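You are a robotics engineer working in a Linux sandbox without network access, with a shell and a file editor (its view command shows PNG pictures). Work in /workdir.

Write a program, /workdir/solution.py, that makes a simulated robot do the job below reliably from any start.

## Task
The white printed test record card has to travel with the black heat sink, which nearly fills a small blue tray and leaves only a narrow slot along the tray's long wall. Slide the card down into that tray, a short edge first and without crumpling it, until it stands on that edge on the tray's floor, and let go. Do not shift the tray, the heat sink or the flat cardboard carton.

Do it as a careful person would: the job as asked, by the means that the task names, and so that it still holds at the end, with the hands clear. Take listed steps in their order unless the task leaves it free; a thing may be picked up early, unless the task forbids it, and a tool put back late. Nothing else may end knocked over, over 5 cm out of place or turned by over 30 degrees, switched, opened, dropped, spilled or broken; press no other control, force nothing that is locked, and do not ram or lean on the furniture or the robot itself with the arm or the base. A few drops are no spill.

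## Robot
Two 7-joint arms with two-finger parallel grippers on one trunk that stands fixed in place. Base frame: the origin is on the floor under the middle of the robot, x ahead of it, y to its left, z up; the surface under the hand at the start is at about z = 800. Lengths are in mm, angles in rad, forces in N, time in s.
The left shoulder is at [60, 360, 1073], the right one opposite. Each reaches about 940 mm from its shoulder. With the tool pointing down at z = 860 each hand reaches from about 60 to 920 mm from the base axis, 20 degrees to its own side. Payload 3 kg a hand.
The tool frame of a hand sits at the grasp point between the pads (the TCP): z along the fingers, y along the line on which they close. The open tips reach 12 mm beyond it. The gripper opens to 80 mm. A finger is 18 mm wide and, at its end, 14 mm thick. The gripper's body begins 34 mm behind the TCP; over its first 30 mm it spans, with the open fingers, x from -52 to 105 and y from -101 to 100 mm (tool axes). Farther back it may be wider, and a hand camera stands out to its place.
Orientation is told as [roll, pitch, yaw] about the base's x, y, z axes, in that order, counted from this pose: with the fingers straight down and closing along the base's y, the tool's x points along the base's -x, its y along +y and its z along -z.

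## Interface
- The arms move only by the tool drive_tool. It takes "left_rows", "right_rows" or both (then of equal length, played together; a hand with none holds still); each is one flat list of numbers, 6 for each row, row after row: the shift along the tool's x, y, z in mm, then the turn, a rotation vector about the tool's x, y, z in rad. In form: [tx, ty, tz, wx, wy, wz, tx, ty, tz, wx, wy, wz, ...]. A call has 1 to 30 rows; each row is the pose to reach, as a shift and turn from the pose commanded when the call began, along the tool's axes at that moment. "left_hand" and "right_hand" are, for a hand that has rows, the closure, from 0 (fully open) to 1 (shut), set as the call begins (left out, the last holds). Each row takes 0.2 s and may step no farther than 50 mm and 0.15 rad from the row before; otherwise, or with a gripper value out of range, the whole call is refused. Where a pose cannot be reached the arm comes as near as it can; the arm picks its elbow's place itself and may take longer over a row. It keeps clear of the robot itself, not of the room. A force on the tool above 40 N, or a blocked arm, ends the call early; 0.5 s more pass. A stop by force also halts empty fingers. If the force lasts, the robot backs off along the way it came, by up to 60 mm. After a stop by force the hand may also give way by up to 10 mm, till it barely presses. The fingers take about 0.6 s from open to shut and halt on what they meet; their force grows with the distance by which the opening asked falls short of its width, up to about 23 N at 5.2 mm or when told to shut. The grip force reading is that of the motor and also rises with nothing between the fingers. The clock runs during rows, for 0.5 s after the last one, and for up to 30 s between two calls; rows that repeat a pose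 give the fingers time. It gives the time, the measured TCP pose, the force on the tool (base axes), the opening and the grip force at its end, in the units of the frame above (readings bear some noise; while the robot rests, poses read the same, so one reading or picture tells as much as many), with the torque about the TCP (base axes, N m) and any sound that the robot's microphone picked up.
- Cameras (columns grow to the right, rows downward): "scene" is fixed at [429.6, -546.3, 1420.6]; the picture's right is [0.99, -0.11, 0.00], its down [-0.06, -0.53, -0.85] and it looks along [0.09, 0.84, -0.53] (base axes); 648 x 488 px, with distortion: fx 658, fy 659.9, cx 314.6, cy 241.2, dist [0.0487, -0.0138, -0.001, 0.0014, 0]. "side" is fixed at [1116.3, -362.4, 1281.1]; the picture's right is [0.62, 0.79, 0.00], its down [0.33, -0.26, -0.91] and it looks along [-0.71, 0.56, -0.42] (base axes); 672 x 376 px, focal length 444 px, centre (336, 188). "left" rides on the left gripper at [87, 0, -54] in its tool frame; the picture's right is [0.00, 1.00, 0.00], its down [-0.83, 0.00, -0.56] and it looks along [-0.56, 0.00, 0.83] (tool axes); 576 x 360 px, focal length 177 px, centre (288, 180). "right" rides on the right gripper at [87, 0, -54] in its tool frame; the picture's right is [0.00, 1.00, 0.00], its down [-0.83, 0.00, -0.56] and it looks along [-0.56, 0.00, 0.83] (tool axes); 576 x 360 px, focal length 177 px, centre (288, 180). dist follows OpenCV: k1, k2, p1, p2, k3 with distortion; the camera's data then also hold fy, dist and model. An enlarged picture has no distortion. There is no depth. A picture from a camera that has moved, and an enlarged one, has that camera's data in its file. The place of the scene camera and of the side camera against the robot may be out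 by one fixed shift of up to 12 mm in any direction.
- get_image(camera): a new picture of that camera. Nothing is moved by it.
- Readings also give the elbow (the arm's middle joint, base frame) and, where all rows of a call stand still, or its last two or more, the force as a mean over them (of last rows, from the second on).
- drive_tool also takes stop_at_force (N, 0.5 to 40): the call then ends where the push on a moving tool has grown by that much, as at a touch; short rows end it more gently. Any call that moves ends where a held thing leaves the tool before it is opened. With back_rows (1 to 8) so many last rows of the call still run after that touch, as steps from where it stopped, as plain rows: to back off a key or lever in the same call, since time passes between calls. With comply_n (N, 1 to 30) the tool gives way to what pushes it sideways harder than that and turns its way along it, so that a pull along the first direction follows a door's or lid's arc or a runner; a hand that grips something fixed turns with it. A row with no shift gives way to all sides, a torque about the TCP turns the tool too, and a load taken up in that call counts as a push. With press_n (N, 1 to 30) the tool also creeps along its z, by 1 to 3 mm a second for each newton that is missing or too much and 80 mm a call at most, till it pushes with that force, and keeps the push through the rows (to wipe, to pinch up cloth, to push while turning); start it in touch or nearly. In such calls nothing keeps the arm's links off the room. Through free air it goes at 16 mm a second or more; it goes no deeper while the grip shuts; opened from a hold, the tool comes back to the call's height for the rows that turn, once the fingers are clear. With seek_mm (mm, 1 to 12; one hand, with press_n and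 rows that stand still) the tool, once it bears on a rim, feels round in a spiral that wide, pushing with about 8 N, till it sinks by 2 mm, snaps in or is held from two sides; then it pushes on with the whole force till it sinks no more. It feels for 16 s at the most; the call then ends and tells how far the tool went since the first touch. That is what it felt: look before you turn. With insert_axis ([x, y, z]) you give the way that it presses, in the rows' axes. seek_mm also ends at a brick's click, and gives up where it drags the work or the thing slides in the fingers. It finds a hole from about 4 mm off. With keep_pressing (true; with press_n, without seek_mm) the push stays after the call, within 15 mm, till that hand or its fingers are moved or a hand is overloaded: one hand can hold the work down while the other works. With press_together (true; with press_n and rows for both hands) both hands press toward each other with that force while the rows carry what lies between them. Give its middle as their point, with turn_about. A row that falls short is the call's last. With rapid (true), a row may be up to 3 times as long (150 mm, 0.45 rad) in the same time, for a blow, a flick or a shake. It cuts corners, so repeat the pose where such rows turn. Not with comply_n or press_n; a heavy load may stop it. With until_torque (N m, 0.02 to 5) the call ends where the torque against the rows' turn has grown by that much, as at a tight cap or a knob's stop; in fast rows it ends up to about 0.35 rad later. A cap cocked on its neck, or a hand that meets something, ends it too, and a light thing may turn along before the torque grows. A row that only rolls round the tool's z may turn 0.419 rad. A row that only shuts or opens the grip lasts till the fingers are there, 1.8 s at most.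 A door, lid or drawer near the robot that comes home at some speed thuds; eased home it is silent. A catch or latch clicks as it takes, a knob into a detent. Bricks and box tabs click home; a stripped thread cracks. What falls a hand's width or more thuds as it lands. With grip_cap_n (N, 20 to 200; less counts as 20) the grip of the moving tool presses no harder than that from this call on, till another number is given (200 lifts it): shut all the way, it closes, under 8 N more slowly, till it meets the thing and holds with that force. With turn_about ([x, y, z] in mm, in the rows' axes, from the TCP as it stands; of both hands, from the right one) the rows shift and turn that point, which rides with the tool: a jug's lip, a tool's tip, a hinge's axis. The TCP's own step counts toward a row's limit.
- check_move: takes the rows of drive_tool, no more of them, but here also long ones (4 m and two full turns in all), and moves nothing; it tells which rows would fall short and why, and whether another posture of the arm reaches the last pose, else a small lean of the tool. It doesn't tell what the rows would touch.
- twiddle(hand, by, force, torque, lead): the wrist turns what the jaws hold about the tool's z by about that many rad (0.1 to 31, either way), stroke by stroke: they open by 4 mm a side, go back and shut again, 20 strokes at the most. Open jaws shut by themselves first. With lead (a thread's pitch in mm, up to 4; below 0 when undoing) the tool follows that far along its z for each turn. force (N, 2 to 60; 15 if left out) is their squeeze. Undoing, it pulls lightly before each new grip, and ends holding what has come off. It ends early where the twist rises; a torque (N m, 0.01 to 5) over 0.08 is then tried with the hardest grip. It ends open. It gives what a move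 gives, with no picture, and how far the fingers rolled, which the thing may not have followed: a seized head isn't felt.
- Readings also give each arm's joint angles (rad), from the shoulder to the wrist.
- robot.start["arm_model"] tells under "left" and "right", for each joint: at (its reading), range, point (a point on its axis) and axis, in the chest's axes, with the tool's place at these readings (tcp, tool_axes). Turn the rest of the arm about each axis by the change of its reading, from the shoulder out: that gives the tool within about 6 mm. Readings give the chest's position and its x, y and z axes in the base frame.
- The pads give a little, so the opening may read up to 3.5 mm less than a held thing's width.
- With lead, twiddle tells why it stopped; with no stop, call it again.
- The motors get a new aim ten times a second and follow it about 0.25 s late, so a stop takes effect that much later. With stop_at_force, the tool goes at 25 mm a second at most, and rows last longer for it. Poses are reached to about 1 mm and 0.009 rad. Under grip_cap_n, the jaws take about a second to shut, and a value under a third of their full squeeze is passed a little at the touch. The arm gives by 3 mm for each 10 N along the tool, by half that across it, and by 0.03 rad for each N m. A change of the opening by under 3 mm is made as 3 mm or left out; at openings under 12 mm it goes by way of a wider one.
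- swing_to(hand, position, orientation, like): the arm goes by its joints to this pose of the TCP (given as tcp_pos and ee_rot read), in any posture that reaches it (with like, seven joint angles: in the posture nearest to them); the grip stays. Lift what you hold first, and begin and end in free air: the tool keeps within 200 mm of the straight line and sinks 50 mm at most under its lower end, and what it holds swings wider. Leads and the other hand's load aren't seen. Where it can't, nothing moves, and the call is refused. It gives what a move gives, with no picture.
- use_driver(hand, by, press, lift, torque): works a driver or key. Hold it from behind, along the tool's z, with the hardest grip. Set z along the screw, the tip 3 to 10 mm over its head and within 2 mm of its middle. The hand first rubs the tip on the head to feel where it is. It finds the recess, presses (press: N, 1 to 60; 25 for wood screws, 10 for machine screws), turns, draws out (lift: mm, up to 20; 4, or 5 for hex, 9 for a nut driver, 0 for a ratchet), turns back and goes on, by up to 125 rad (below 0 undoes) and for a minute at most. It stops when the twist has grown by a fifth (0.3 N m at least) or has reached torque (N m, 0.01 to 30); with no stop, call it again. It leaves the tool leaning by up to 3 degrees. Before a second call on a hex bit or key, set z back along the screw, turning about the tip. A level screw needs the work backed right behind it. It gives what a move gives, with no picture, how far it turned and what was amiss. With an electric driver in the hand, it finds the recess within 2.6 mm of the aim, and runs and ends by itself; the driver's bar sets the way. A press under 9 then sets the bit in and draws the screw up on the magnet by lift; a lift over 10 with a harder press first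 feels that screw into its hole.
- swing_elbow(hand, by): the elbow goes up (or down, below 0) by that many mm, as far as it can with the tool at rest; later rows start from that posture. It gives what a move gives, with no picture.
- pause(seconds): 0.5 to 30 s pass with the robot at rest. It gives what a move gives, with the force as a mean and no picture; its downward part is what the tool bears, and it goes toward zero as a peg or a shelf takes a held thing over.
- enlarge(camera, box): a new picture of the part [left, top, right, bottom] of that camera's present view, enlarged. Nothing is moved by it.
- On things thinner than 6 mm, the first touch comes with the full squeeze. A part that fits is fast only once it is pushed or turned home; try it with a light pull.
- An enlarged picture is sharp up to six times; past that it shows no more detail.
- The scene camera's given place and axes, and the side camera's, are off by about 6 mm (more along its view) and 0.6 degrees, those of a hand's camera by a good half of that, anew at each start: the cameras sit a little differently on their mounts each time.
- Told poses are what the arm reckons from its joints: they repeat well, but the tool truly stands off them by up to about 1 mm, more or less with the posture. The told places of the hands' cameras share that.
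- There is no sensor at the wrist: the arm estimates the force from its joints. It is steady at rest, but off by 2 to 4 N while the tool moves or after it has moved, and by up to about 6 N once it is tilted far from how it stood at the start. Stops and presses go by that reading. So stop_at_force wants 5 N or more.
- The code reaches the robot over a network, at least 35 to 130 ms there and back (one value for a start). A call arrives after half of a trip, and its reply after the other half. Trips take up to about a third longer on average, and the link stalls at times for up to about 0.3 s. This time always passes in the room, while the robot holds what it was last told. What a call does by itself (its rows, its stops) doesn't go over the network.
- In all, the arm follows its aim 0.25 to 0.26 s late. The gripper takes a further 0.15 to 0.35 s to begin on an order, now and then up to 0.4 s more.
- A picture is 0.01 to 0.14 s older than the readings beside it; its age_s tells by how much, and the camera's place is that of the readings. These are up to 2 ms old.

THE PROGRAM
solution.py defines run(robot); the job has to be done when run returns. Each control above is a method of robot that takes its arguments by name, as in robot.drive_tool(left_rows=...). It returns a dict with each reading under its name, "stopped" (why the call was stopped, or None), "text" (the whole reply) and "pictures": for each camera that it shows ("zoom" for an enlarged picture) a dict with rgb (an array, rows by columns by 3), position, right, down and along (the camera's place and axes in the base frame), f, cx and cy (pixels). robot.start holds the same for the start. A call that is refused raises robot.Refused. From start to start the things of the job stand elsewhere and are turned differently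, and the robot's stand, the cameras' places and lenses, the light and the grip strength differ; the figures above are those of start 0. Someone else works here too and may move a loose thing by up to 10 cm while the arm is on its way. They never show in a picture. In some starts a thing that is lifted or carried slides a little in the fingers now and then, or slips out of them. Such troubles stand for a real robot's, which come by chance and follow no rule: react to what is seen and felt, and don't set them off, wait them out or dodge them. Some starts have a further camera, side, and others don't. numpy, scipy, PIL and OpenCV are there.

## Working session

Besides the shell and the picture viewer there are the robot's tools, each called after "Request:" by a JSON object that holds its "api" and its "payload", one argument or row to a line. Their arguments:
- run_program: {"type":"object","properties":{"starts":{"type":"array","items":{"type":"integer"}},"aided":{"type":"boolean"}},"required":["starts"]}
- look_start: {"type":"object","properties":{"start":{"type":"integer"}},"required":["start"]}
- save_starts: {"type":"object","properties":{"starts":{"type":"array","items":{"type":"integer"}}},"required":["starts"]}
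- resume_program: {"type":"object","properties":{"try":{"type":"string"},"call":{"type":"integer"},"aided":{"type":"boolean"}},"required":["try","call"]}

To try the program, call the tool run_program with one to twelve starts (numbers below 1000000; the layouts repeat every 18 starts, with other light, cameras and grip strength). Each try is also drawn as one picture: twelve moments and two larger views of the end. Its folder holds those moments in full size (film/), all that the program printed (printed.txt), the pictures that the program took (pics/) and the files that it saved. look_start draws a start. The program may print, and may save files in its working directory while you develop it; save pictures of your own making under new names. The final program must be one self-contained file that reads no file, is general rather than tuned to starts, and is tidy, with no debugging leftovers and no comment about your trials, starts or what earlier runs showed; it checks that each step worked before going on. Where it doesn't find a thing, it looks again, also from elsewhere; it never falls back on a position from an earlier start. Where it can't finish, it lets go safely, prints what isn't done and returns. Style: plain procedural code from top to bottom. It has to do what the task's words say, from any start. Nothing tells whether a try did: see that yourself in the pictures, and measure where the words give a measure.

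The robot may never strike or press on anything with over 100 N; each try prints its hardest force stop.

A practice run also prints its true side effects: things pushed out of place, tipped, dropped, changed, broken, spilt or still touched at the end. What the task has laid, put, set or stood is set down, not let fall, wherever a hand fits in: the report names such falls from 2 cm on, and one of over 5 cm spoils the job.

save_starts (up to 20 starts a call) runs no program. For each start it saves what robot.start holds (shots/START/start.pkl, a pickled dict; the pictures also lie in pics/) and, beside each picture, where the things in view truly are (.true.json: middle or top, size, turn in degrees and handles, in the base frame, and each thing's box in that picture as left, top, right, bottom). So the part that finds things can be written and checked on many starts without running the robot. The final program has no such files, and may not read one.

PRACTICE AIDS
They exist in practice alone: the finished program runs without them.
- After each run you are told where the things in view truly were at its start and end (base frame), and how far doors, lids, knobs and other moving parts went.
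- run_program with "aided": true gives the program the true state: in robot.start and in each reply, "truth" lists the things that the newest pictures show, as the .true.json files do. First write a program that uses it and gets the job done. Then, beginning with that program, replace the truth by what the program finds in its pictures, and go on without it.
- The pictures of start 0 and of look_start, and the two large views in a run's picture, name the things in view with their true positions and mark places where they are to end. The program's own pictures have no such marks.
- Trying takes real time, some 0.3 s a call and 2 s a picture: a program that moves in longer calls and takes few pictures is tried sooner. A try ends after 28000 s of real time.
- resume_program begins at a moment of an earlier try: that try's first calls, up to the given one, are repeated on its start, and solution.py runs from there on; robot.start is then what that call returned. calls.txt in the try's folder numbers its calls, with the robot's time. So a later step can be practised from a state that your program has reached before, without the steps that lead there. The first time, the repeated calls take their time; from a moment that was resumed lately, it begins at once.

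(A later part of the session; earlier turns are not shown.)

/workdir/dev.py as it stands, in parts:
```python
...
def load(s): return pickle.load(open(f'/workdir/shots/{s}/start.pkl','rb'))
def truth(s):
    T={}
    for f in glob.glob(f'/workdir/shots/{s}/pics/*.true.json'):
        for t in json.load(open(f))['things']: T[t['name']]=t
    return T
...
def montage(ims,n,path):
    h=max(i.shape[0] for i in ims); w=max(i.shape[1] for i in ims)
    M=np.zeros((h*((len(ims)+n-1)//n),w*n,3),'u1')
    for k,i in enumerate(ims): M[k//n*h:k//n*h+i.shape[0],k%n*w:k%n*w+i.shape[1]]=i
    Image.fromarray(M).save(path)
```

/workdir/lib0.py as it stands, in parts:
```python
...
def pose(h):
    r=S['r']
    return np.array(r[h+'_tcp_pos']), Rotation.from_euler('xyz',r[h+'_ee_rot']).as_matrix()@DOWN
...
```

Request:
{"api": "run_program", "payload": {
  "starts": [0],
  "aided": true
}}

```text
start 0: the program ran to its end; ended at 94 s after 92 calls; force stops 0; side effects: none; picture: runs/004_start0/film.png
truly, at the start (base frame, mm): test record card middle [682.0, 21.0, 800.0], turned 64.0 degrees; small box top [483.0, 200.0, 862.0], turned -45.0 degrees; heat sink middle [488.0, 205.0, 885.0], turned -45.0 degrees; small blue tray middle [483.0, 200.0, 885.0], turned -45.0 degrees; flat carton middle [481.0, 198.0, 829.0], turned -45.0 degrees; parts bin middle [813.0, 467.0, 863.0], turned -45.0 degrees
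truly, at the end (base frame, mm): test record card middle [729.0, -17.0, 800.0], turned 49.0 degrees; small box top [483.0, 200.0, 862.0], turned -45.0 degrees; steel pin middle [870.0, 92.0, 804.0], turned -45.0 degrees; flat carton middle [481.0, 198.0, 829.0], turned -45.0 degrees; small blue tray middle [483.0, 200.0, 885.0], turned -45.0 degrees; heat sink middle [488.0, 205.0, 885.0], turned -45.0 degrees; parts bin middle [813.0, 467.0, 863.0], turned -45.0 degrees
gap 48 off (0, 0) rel 0 F 8 rot 0 (60, 0) -> touch moved [1. 1. 0.] turned -1 slip uv -16 2 z 812.6 812.7 800.0 F [0.1, 0.9, 8.8] [-0.7, 3.2, 8.0] T [-0.05, -0.04, 0.1] [-0.12, 0.09, 0.13] None
gap 48 off (0, 0) rel 0 F 15 rot 0 (-40, 0) -> touch moved [2. 0. 0.] turned 0 slip uv 1 -0 z 812.7 812.7 800.0 F [-2.8, -0.9, 15.1] [4.3, -2.8, 16.1] T [0.0, 0.14, 0.04] [0.17, 0.15, 0.0] None
gap 48 off (0, 0) rel 0 F 4 rot 0 (40, 0) -> touch moved [1. 0. 0.] turned 0 slip uv -15 2 z 812.9 812.8 800.0 F [0.5, 0.6, 3.5] [-1.2, 0.6, 8.7] T [-0.12, -0.14, 0.03] [-0.02, 0.18, -0.03] None
gap 80 off (0, 0) rel -90 F 8 rot -20 (0, 0) -> touch moved [0. 1. 0.] turned -11 slip uv -4 0 z 812.5 812.5 800.0 F [0.8, 0.5, 7.9] [0.3, -0.6, 8.9] T [0.09, 0.01, -0.06] [-0.22, 0.05, -0.03] None
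gap 80 off (0, 0) rel -90 F 16 rot 20 (0, 0) -> touch moved [2. 0. 0.] turned 19 slip uv -0 0 z 812.7 812.8 800.0 F [-2.6, -1.0, 16.3] [0.2, 0.7, 15.1] T [0.1, 0.12, 0.11] [-0.31, 0.11, -0.35] None
gap 80 off (0, 0) rel -90 F 4 rot -20 (0, 0) -> touch moved [0. 0. 0.] turned -6 slip uv -2 -0 z 812.7 812.7 800.0 F [-0.2, -0.4, 3.7] [1.5, -0.6, 4.6] T [-0.07, -0.04, 0.01] [-0.12, 0.18, 0.11] None
gap 72 off (-60, 0) rel 0 F 8 rot 20 (0, 0) -> touch moved [1. 1. 0.] turned 15 slip uv 5 0 z 812.8 812.5 800.0 F [-2.0, -0.9, 7.8] [0.1, 2.3, 9.6] T [0.07, -0.03, -0.09] [-0.13, 0.11, 0.06] None
gap 72 off (-60, 0) rel 0 F 16 rot -20 (0, 0) -> touch moved [3. 1. 0.] turned -19 slip uv -1 0 z 812.5 812.5 800.0 F [-1.9, -1.3, 15.7] [-1.2, -2.7, 16.6] T [-0.11, 0.22, 0.17] [0.07, 0.24, 0.36] None
gap 0 off (-55, -33) rel 0 F 8 rot 20 (0, 0) -> touch moved [1. 1. 0.] turned 2 slip uv 12 19 z 812.6 812.6 800.0 F [-0.5, 0.8, 8.0] [-0.8, 1.2, 8.8] T [-0.15, -0.16, 0.0] [-0.23, -0.08, -0.02] None
gap 80 off (0, 0) rel -90 F 10 rot -20 (-40, 0) -> touch moved [2. 1. 0.] turned -13 slip uv 4 -0 z 812.8 812.7 800.0 F [-0.4, -0.9, 10.2] [3.0, 0.0, 9.0] T [-0.08, -0.07, -0.03] [-0.31, 0.23, -0.02] None
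```

```bash
cd /workdir; mkdir -p src; cat > src/a_head.py <<'E'
"""Stand the test record card in the slot between the heat sink and the wall of its tray.

The card cannot be pinched off the bare bench. It is dragged under the fingertips until a short
edge juts over the bench's front edge, taken there by its faces, stood upright and lowered into
the slot, while the left hand's camera measures card and tray in one picture.

Lengths are in mm, angles in rad. A pose is [x, y, z, roll, pitch, yaw] in the base frame.
A place on a level surface is [x, y, angle of the long side].
"""
import cv2
import numpy as np
from scipy.optimize import least_squares
from scipy.spatial.transform import Rotation

# The things: length and width, and heights over the bench.
CARD = np.array([148.0, 105.0])
TRAY = np.array([142.0, 98.0])
TRAY_INSIDE = np.array([122.0, 78.0])
SINK = np.array([80.0, 60.0])
CARTON = np.array([200.0, 90.0])
RIM_HEIGHT, SINK_HEIGHT, FLOOR_HEIGHT = 112.0, 108.0, 62.0
BENCH_Z = 800.0

# The robot.
SHOULDER = {"left": np.array([60.0, 360.0, 1073.0]), "right": np.array([60.0, -360.0, 1073.0])}
FINGERS_DOWN = np.diag([-1.0, 1.0, -1.0])
UP = np.array([0.0, 0.0, 1.0])


# ---------------------------------------------------------------- geometry

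def heading(angle):
    """The level unit vector, or vectors, at that angle from the base's x."""
    return np.stack([np.cos(angle), np.sin(angle)], axis=-1)


def wrap(angle, period=2 * np.pi):
    return (angle + period / 2) % period - period / 2


def level_frame(place, z):
    """Origin and axes (as columns) of a level plane through a place."""
    return np.array([place[0], place[1], z]), Rotation.from_euler("z", place[2]).as_matrix()


def tool_axes(pose):
    return Rotation.from_euler("xyz", pose[3:]).as_matrix() @ FINGERS_DOWN


def outline(size, spacing, inset=0.0):
    """Points round a centred rectangle, and the inward normal at each."""
    points, normals = [], []
    for normal in np.array([[1.0, 0], [0, 1], [-1, 0], [0, -1]]):
        side = normal[::-1]
        half = abs(side @ size) / 2 - inset
        for s in np.linspace(-half, half, int(2 * half / spacing) + 1):
            points.append(-normal * size / 2 + s * side)
            normals.append(normal)
    return np.array(points), np.array(normals)


E
cat > src/b_pic.py <<'E'
# ---------------------------------------------------------------- pictures

def project(picture, points):
    """Pixel places of base-frame points; points behind the camera land outside the picture."""
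    rays = points - picture["position"]
    depth = np.maximum(rays @ picture["along"], 1e-3)
    x = np.clip(rays @ picture["right"] / depth, -9, 9)
    y = np.clip(rays @ picture["down"] / depth, -9, 9)
    if picture.get("dist") is not None:
        k1, k2, p1, p2, k3 = picture["dist"]
        r2 = np.minimum(x * x + y * y, 1.5)
        gain = 1 + r2 * (k1 + r2 * (k2 + r2 * k3))
        x, y = (x * gain + 2 * p1 * x * y + p2 * (r2 + 2 * x * x),
                y * gain + p1 * (r2 + 2 * y * y) + 2 * p2 * x * y)
    pixels = np.stack([picture["cx"] + picture["f"] * x,
                       picture["cy"] + picture.get("fy", picture["f"]) * y], axis=-1) - 0.5
    pixels[depth <= 1e-3] = -1e4
    return pixels


def with_free_view(picture, reply, camera):
    """The picture with a mask, "free", of the pixels that the camera's own hand does not cover."""
    free = np.ones(picture["rgb"].shape[:2], np.uint8)
    if camera in SHOULDER:
        axes = tool_axes(np.r_[0, 0, 0, reply[camera + "_ee_rot"]])
        half_gap = reply[camera + "_finger_gap"] / 2
        parts = [[(x, y, z) for x in (-50, 26) for y in (-130, 130) for z in (-31, -60)]]
        for side in (-1, 1):
            for rings in ([(15, -4, 17), (-14, -4, 21)], [(-10, 0, 21), (-40, 3, 35)]):
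                parts.append([(x, side * (half_gap + y), z)
                              for z, *ys in rings for y in ys for x in (-13, 14)])
        for part in parts:
            pixels = project(picture, reply[camera + "_tcp_pos"] + np.array(part, float) @ axes.T)
            cv2.fillConvexPoly(free, cv2.convexHull(pixels.astype(np.int32)), 0)
    return dict(picture, free=free)


def sample(picture, frame, points):
    """The colours seen at a 2-D array of points of a plane, and which of them are in free view."""
    origin, axes = frame
    pixels = project(picture, origin + points @ axes[:, :2].T).astype(np.float32)
    colours = cv2.remap(picture["rgb"].astype(np.float32), pixels, None, cv2.INTER_LINEAR,
                        borderMode=cv2.BORDER_REPLICATE)
    return colours, cv2.remap(picture["free"], pixels, None, cv2.INTER_NEAREST) > 0


def grid(half_x, half_y, step):
    xs, ys = (step * np.arange(-int(half / step), int(half / step) + 1) for half in (half_x, half_y))
    return np.stack(np.meshgrid(xs, ys), axis=-1)


def whiteness(colours):
    return colours.min(axis=-1)


def blueness(colours):
    return colours[..., 2] - colours[..., :2].max(axis=-1)


def shrink(mask, pixels):
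    return cv2.erode(mask.astype(np.uint8), np.ones((2 * pixels + 1,) * 2, np.uint8)) > 0


def gradients(image, sigma):
    smooth = cv2.GaussianBlur(image, (0, 0), sigma)
    return np.stack(np.gradient(smooth)[::-1], axis=-1)


def stencil(points, angle, step):
    """A correlation kernel that averages a map over these points, turned by the angle."""
    half = int(np.linalg.norm(points, axis=-1).max() / step) + 1
    cells = np.rint((points[:, :1] * heading(angle) + points[:, 1:] * heading(angle + np.pi / 2)) / step)
    kernel = np.zeros((2 * half + 1,) * 2, np.float32)
    np.add.at(kernel, (cells[:, 1].astype(int) + half, cells[:, 0].astype(int) + half), 1 / len(points))
    return kernel


def average_over(image, points, angle, step):
    return cv2.filter2D(image.astype(np.float32), -1, stencil(points, angle, step),
                        borderType=cv2.BORDER_CONSTANT)


E
cat > src/c_find.py <<'E'
# ---------------------------------------------------------------- finding the things

def find_bench(pictures):
    """The bench top as a dict: the angle of its front edge, and its limits along and across it.

    The top is much brighter than the floor. Its front edge is the longest such step that has the
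    right shoulder on its dark side; the other limits are sought square to it.
    """
    step, centre = 4.0, np.array([700.0, 150.0])
    points = grid(750, 750, step)
    places, slopes = [], []
    for picture in pictures:
        colours, free = sample(picture, level_frame([*centre, 0], BENCH_Z), points)
        light = np.log(whiteness(colours) + 20)
        slope = gradients(light, 1.0)
        strength = np.linalg.norm(slope, axis=-1)
        broad = np.sum(gradients(light, 6.0) * slope, axis=-1) / (strength + 1e-6)
        edge = shrink(free, 3) & (strength > 0.07) & (broad > 0.02) & (blueness(colours) < 25)
        places.append(points[edge] + centre)
        slopes.append(slope[edge])
    places, slopes = np.concatenate(places), np.concatenate(slopes)

    def longest_edge(angle, low, high):
        """Length and offset of the longest dark-to-bright step along that direction."""
        rising = slopes @ heading(angle) > 0.94 * np.linalg.norm(slopes, axis=1)
        offsets = np.arange(low, high, 2.0)
        votes = np.histogram(places[rising] @ heading(angle), offsets, weights=slopes[rising] @ heading(angle))[0]
        votes = cv2.GaussianBlur(votes.astype(np.float32)[None], (0, 0), 2.0)[0]
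        return votes.max(), offsets[votes.argmax()] + 1

    shoulder = SHOULDER["right"][:2]
    angles = np.radians(np.arange(-20, 100, 0.25))
    edges = np.array([longest_edge(a, shoulder @ heading(a) + 300, shoulder @ heading(a) + 850) for a in angles])
    best = edges[:, 0].argmax()
    inward, front = angles[best], edges[best, 1]
    return dict(votes=edges[best, 0], inward=inward, front=front,
      right=longest_edge(inward+np.pi/2,-1200,-400), left=longest_edge(inward-np.pi/2,-400,300))
E
cat > t1.py <<'E'
from dev import *
import time
exec(open('src/a_head.py').read()+open('src/b_pic.py').read()+open('src/c_find.py').read())
ims=[]
for s in range(18):
    d=load(s); P={k:with_free_view(p,d,k) for k,p in d['pictures'].items()}
    t=time.time(); b=find_bench([P['left'],P['right']]); print(s,'%.1f %.2f %.0f'%(b['votes'],np.degrees(b['inward']),b['front']),np.round(b['left']),np.round(b['right']),'%.2fs'%(time.time()-t))
    if s in (0,3,11,15):
        for k in ('left','right'): 
            im=P[k]['rgb'].copy(); im[P[k]['free']==0,0]=255; ims.append(im[150:])
montage(ims,2,'pics/o.png')
E
python3 t1.py
```

```text
0 16.5 45.25 366 [  6. -49.] [  19. -849.] 0.18s
1 26.8 44.75 360 [  6. -59.] [  16. -847.] 0.15s
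2 25.2 44.25 415 [   5. -109.] [  16. -793.] 0.14s
3 14.7 45.25 316 [  4. -49.] [  22. -853.] 0.16s
4 23.6 44.75 364 [  7. -57.] [  13. -849.] 0.16s
5 20.1 45.00 355 [  6. -49.] [  17. -837.] 0.16s
6 25.0 45.25 312 [7. 1.] [  23. -903.] 0.16s
7 14.2 45.25 362 [  4. -89.] [  17. -805.] 0.15s
8 26.0 45.25 366 [  8. -47.] [  19. -851.] 0.16s
9 19.4 45.25 366 [  9. -53.] [  19. -853.] 0.16s
10 17.1 45.50 408 [  9. -43.] [  17. -847.] 0.15s
11 17.9 45.25 360 [   5. -103.] [  16. -795.] 0.16s
12 27.1 45.00 409 [  10. -107.] [  19. -789.] 0.14s
13 28.5 44.75 362 [ 10. -53.] [  21. -841.] 0.17s
14 17.2 44.75 366 [ 12. -59.] [  15. -847.] 0.14s
15 10.7 42.00 373 [  7. -87.] [   2. -791.] 0.15s
16 33.2 44.75 416 [ 12. -19.] [  21. -891.] 0.16s
17 26.5 44.50 365 [ 3. -7.] [  16. -887.] 0.15s
```

View /workdir/pics/o.png

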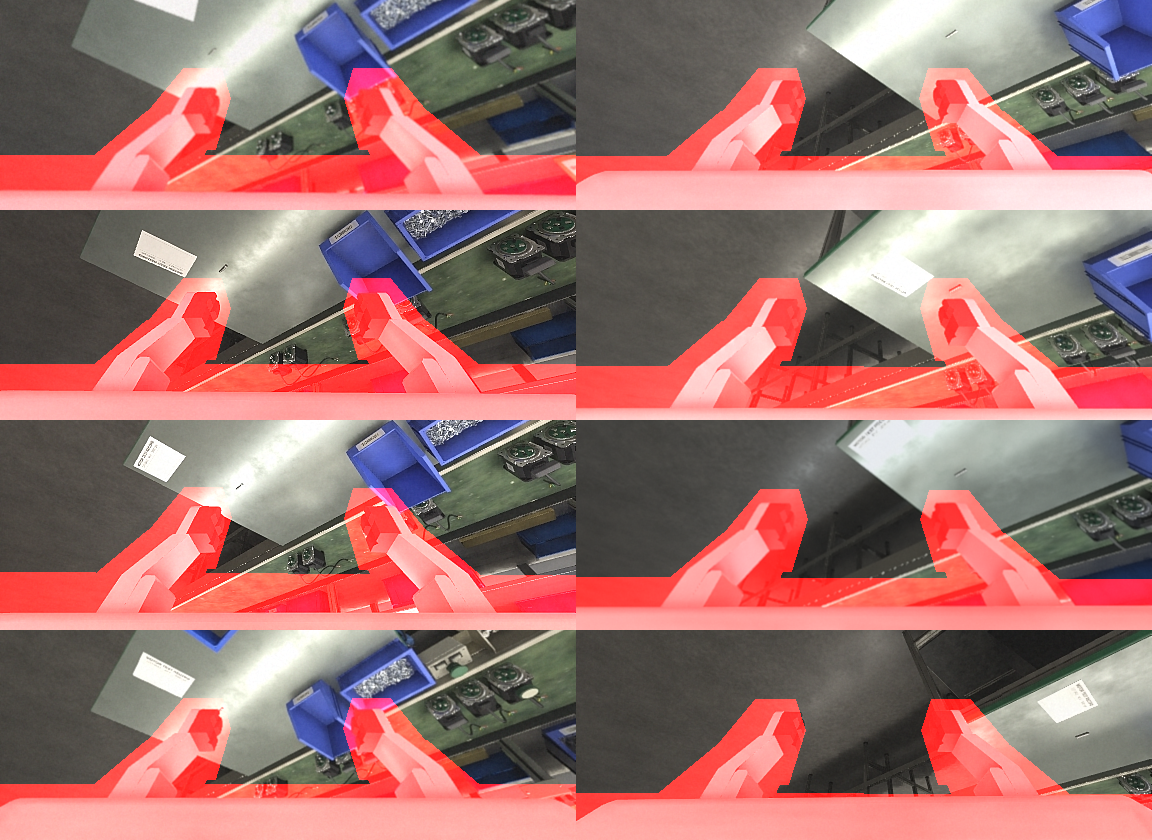

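```bash
cd /workdir; cat > src/c2.py <<'E'


def spot_tray(picture, centre, reach):
    """The best match, and its score, for a blue rim round a dark grey middle."""
    step = 4.0
    points = grid(reach, reach, step)
    colours, free = sample(picture, level_frame([*centre, 0], BENCH_Z + RIM_HEIGHT), points)
    blue = free & (blueness(colours) > 20 + 0.2 * colours[..., 2])
    dark = free & ~blue & (colours.max(axis=-1) < 150)
    rim = outline((TRAY + TRAY_INSIDE) / 2, step)[0]
    around = outline(TRAY + 20, step)[0]
    middle = grid(*(SINK / 2 - 8), step).reshape(-1, 2)
    best = 0.0, None
    for angle in np.radians(np.arange(-90, 90, 6)):
        score = (average_over(blue, rim, angle, step) ** 2 * average_over(dark, middle, angle, step)
                 * (1 - 0.5 * average_over(blue, around, angle, step)))
        cell = np.unravel_index(score.argmax(), score.shape)
        if score[cell] > best[0]:
            best = score[cell], np.r_[points[cell] + centre, angle]
    return best


def card_scores(picture, centre, reach, step, angles):
    """For each angle, a map of how well a flat card there would explain the picture's sharp edges."""
    points = grid(reach, reach, step)
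    colours, free = sample(picture, level_frame([*centre, 0], BENCH_Z), points)
    white = whiteness(colours)
    pale = free & (white > 0.75 * colours.max(axis=-1)) & (white > 120)
    slope = (gradients(white, 0.8) - gradients(white, 3.0)) * shrink(free, 2)[..., None]
    border, normals = outline(CARD, step, inset=4)
    face = grid(*(CARD / 2 - 6), 2 * step).reshape(-1, 2)
    maps = []
    for angle in angles:
        sides = []
        for turn in np.arange(4) * np.pi / 2:
            rise = slope @ heading(angle + turn)
            rise = np.tanh(np.maximum(rise - 0.5*np.abs(slope @ heading(angle + turn + np.pi / 2)), 0) / 3)
            sides.append(average_over(rise, border[normals @ heading(turn) > 0.5], angle, step))
        sides = np.sort(sides, axis=0)
        maps.append((sides[0] + 1.5*sides[1] + sides[2] + 0.5*sides[3]) / 4 * average_over(pale | ~free, face, angle, step) ** 2)
    return np.array(maps), points + centre
E
cat > t2.py <<'E'
from dev import *
import time
exec(''.join(open('src/'+n+'.py').read() for n in ['a_head','b_pic','c_find','c2']))
ims=[]
for s in range(18):
    d=load(s); P={k:with_free_view(p,d,k) for k,p in d['pictures'].items()}; T=truth(s)
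    t=time.time(); out=''
    for k,p in P.items():
        sc,pl=spot_tray(p,np.array([650,100.]),500)
        out+=' %s %.2f e%3.0f a%3.0f|'%(k[:2],sc,np.linalg.norm(pl[:2]-T['small blue tray']['centre'][:2]),np.degrees(pl[2])+45)
    out+=' %.1fs || '%(time.time()-t); t=time.time()
    A=np.radians(np.arange(-90,90,4))
    for k,p in P.items():
        m,pts=card_scores(p,np.array([750,50.]),480,3.0,A)
        i=np.unravel_index(m.argmax(),m.shape); c=T['test record card']
        far=np.linalg.norm(pts-c['centre'][:2],axis=-1)>120
        out+=' %s %.2f/%.2f e%3.0f a%3.0f|'%(k[:2],m[i],m[:,far].max(),np.linalg.norm(pts[i[1:]]-c['centre'][:2]),wrap(np.degrees(A[i[0]])-c['yaw'],180))
    print('%2d'%s,out,'%.1fs'%(time.time()-t))
E
python3 t2.py
```

```text
 0  sc 0.82 e 27 a -3| ri 0.14 e327 a 93| le 0.60 e  8 a -3| si 0.85 e 14 a -3| 1.6s ||  sc 0.88/0.32 e 18 a -2| ri 0.41/0.39 e  3 a  2| le 0.97/0.28 e  5 a  2| si 0.98/0.37 e  2 a -2| 7.5s
 1  sc 0.83 e  6 a -3| ri 0.49 e 30 a -3| le 0.93 e  5 a  3| si 0.64 e 22 a  3| 1.6s ||  sc 0.99/0.30 e 11 a  0| ri 0.66/0.30 e  4 a  0| le 0.81/0.35 e  7 a  0| si 0.78/0.34 e  8 a  0| 7.4s
 2  sc 0.93 e 17 a -3| ri 0.89 e  6 a -3| le 0.93 e  5 a  3| si 0.78 e  7 a -3| 1.6s ||  sc 0.97/0.31 e 10 a  1| ri 0.82/0.47 e  2 a  1| le 0.90/0.23 e  8 a -3| si 0.92/0.22 e  7 a  1| 7.5s
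 3  sc 0.89 e 24 a -3| ri 0.16 e462 a 93| le 0.56 e  1 a -3| si 0.83 e 33 a  3| 1.6s ||  sc 0.85/0.37 e 22 a  1| ri 0.64/0.43 e  6 a  1| le 0.95/0.25 e  2 a  1| si 0.98/0.18 e 15 a  1| 7.3s
 4  sc 0.83 e 43 a -3| ri 0.31 e 53 a105| le 0.89 e 10 a  3| si 0.84 e 19 a  3| 1.6s ||  sc 0.67/0.37 e  7 a  2| ri 0.89/0.42 e  7 a  2| le 0.51/0.21 e  8 a  2| si 0.97/0.35 e 18 a  2| 7.4s
 5  sc 0.89 e 10 a -3| ri 0.14 e259 a 99| le 1.00 e  6 a -3| si 0.76 e 34 a  9| 1.6s ||  sc 0.99/0.31 e 19 a  0| ri 0.90/0.43 e 10 a  0| le 1.00/0.26 e  1 a  0| si 0.99/0.31 e 14 a  0| 7.3s
 6  sc 0.98 e  5 a  3| ri 0.85 e  7 a  3| le 0.92 e  6 a -3| si 0.20 e 43 a -3| 1.6s ||  sc 0.99/0.46 e  7 a  1| ri 0.81/0.44 e  4 a -3| le 0.98/0.34 e  1 a  1| si 0.61/0.36 e  4 a  1| 7.3s
 7  sc 0.92 e  9 a  3| ri 0.89 e  9 a -3| le 0.89 e 12 a -3| si 0.83 e 34 a  9| 1.6s ||  sc 1.00/0.25 e  1 a  1| ri 0.72/0.42 e  6 a  1| le 0.97/0.27 e  8 a  1| si 0.99/0.40 e 14 a  1| 7.3s
 8  sc 0.86 e  5 a -3| ri 0.89 e  4 a  3| le 1.00 e  6 a  3| si 0.81 e 55 a  3| 1.6s ||  sc 0.74/0.34 e  5 a  1| ri 0.84/0.42 e  9 a  1| le 0.78/0.22 e  9 a  1| si 0.98/0.31 e 36 a  1| 7.2s
 9  sc 0.88 e 13 a  3| ri 0.86 e  9 a -3| le 0.91 e  8 a -3| si 0.92 e 23 a -3| 1.6s ||  sc 0.96/0.26 e 11 a  2| ri 0.69/0.32 e  8 a  2| le 0.62/0.26 e  4 a  2| si 0.82/0.36 e 11 a  2| 7.1s
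10  sc 0.86 e  7 a  3| ri 0.59 e 25 a -3| le 0.93 e  3 a -3| si 0.80 e 14 a -3| 1.6s ||  sc 0.89/0.34 e  2 a  1| ri 0.71/0.40 e  5 a  1| le 0.79/0.66 e  2 a  1| si 1.00/0.18 e  8 a  1| 7.1s
11  sc 0.87 e 26 a -3| ri 0.15 e272 a 93| le 1.00 e  5 a -3| si 0.82 e 14 a -3| 1.6s ||  sc 0.99/0.35 e 14 a  1| ri 0.61/0.33 e  1 a  1| le 1.00/0.21 e  6 a  1| si 0.99/0.28 e 15 a -3| 7.2s
12  sc 0.88 e 14 a -3| ri 0.89 e 11 a -3| le 0.98 e  7 a -3| si 0.75 e 21 a -3| 1.6s ||  sc 1.00/0.28 e 14 a  0| ri 0.93/0.45 e  4 a  0| le 0.26/0.26 e478 a-20| si 0.98/0.41 e 21 a  0| 7.3s
13  sc 0.93 e  8 a -3| ri 0.88 e  9 a -3| le 0.87 e  4 a  3| si 0.86 e 21 a  3| 1.6s ||  sc 1.00/0.32 e  9 a  0| ri 0.79/0.47 e  5 a  0| le 0.52/0.31 e  5 a  0| si 1.00/0.44 e 14 a  0| 7.5s
14  sc 0.89 e  8 a  3| ri 0.22 e 18 a -3| le 0.55 e 10 a -3| si 0.90 e  7 a -3| 1.7s ||  sc 0.99/0.25 e  7 a -1| ri 0.90/0.34 e  4 a -1| le 0.52/0.25 e  7 a -1| si 0.99/0.30 e  3 a -1| 7.5sTraceback (most recent call last):
  File "/workdir/t2.py", line 10, in <module>
    out+=' %s %.2f e%3.0f a%3.0f|'%(k[:2],sc,np.linalg.norm(pl[:2]-T['small blue tray']['centre'][:2]),np.degrees(pl[2])+45)
                                                            ~~^^^^
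TypeError: 'NoneType' object is not subscriptable
```

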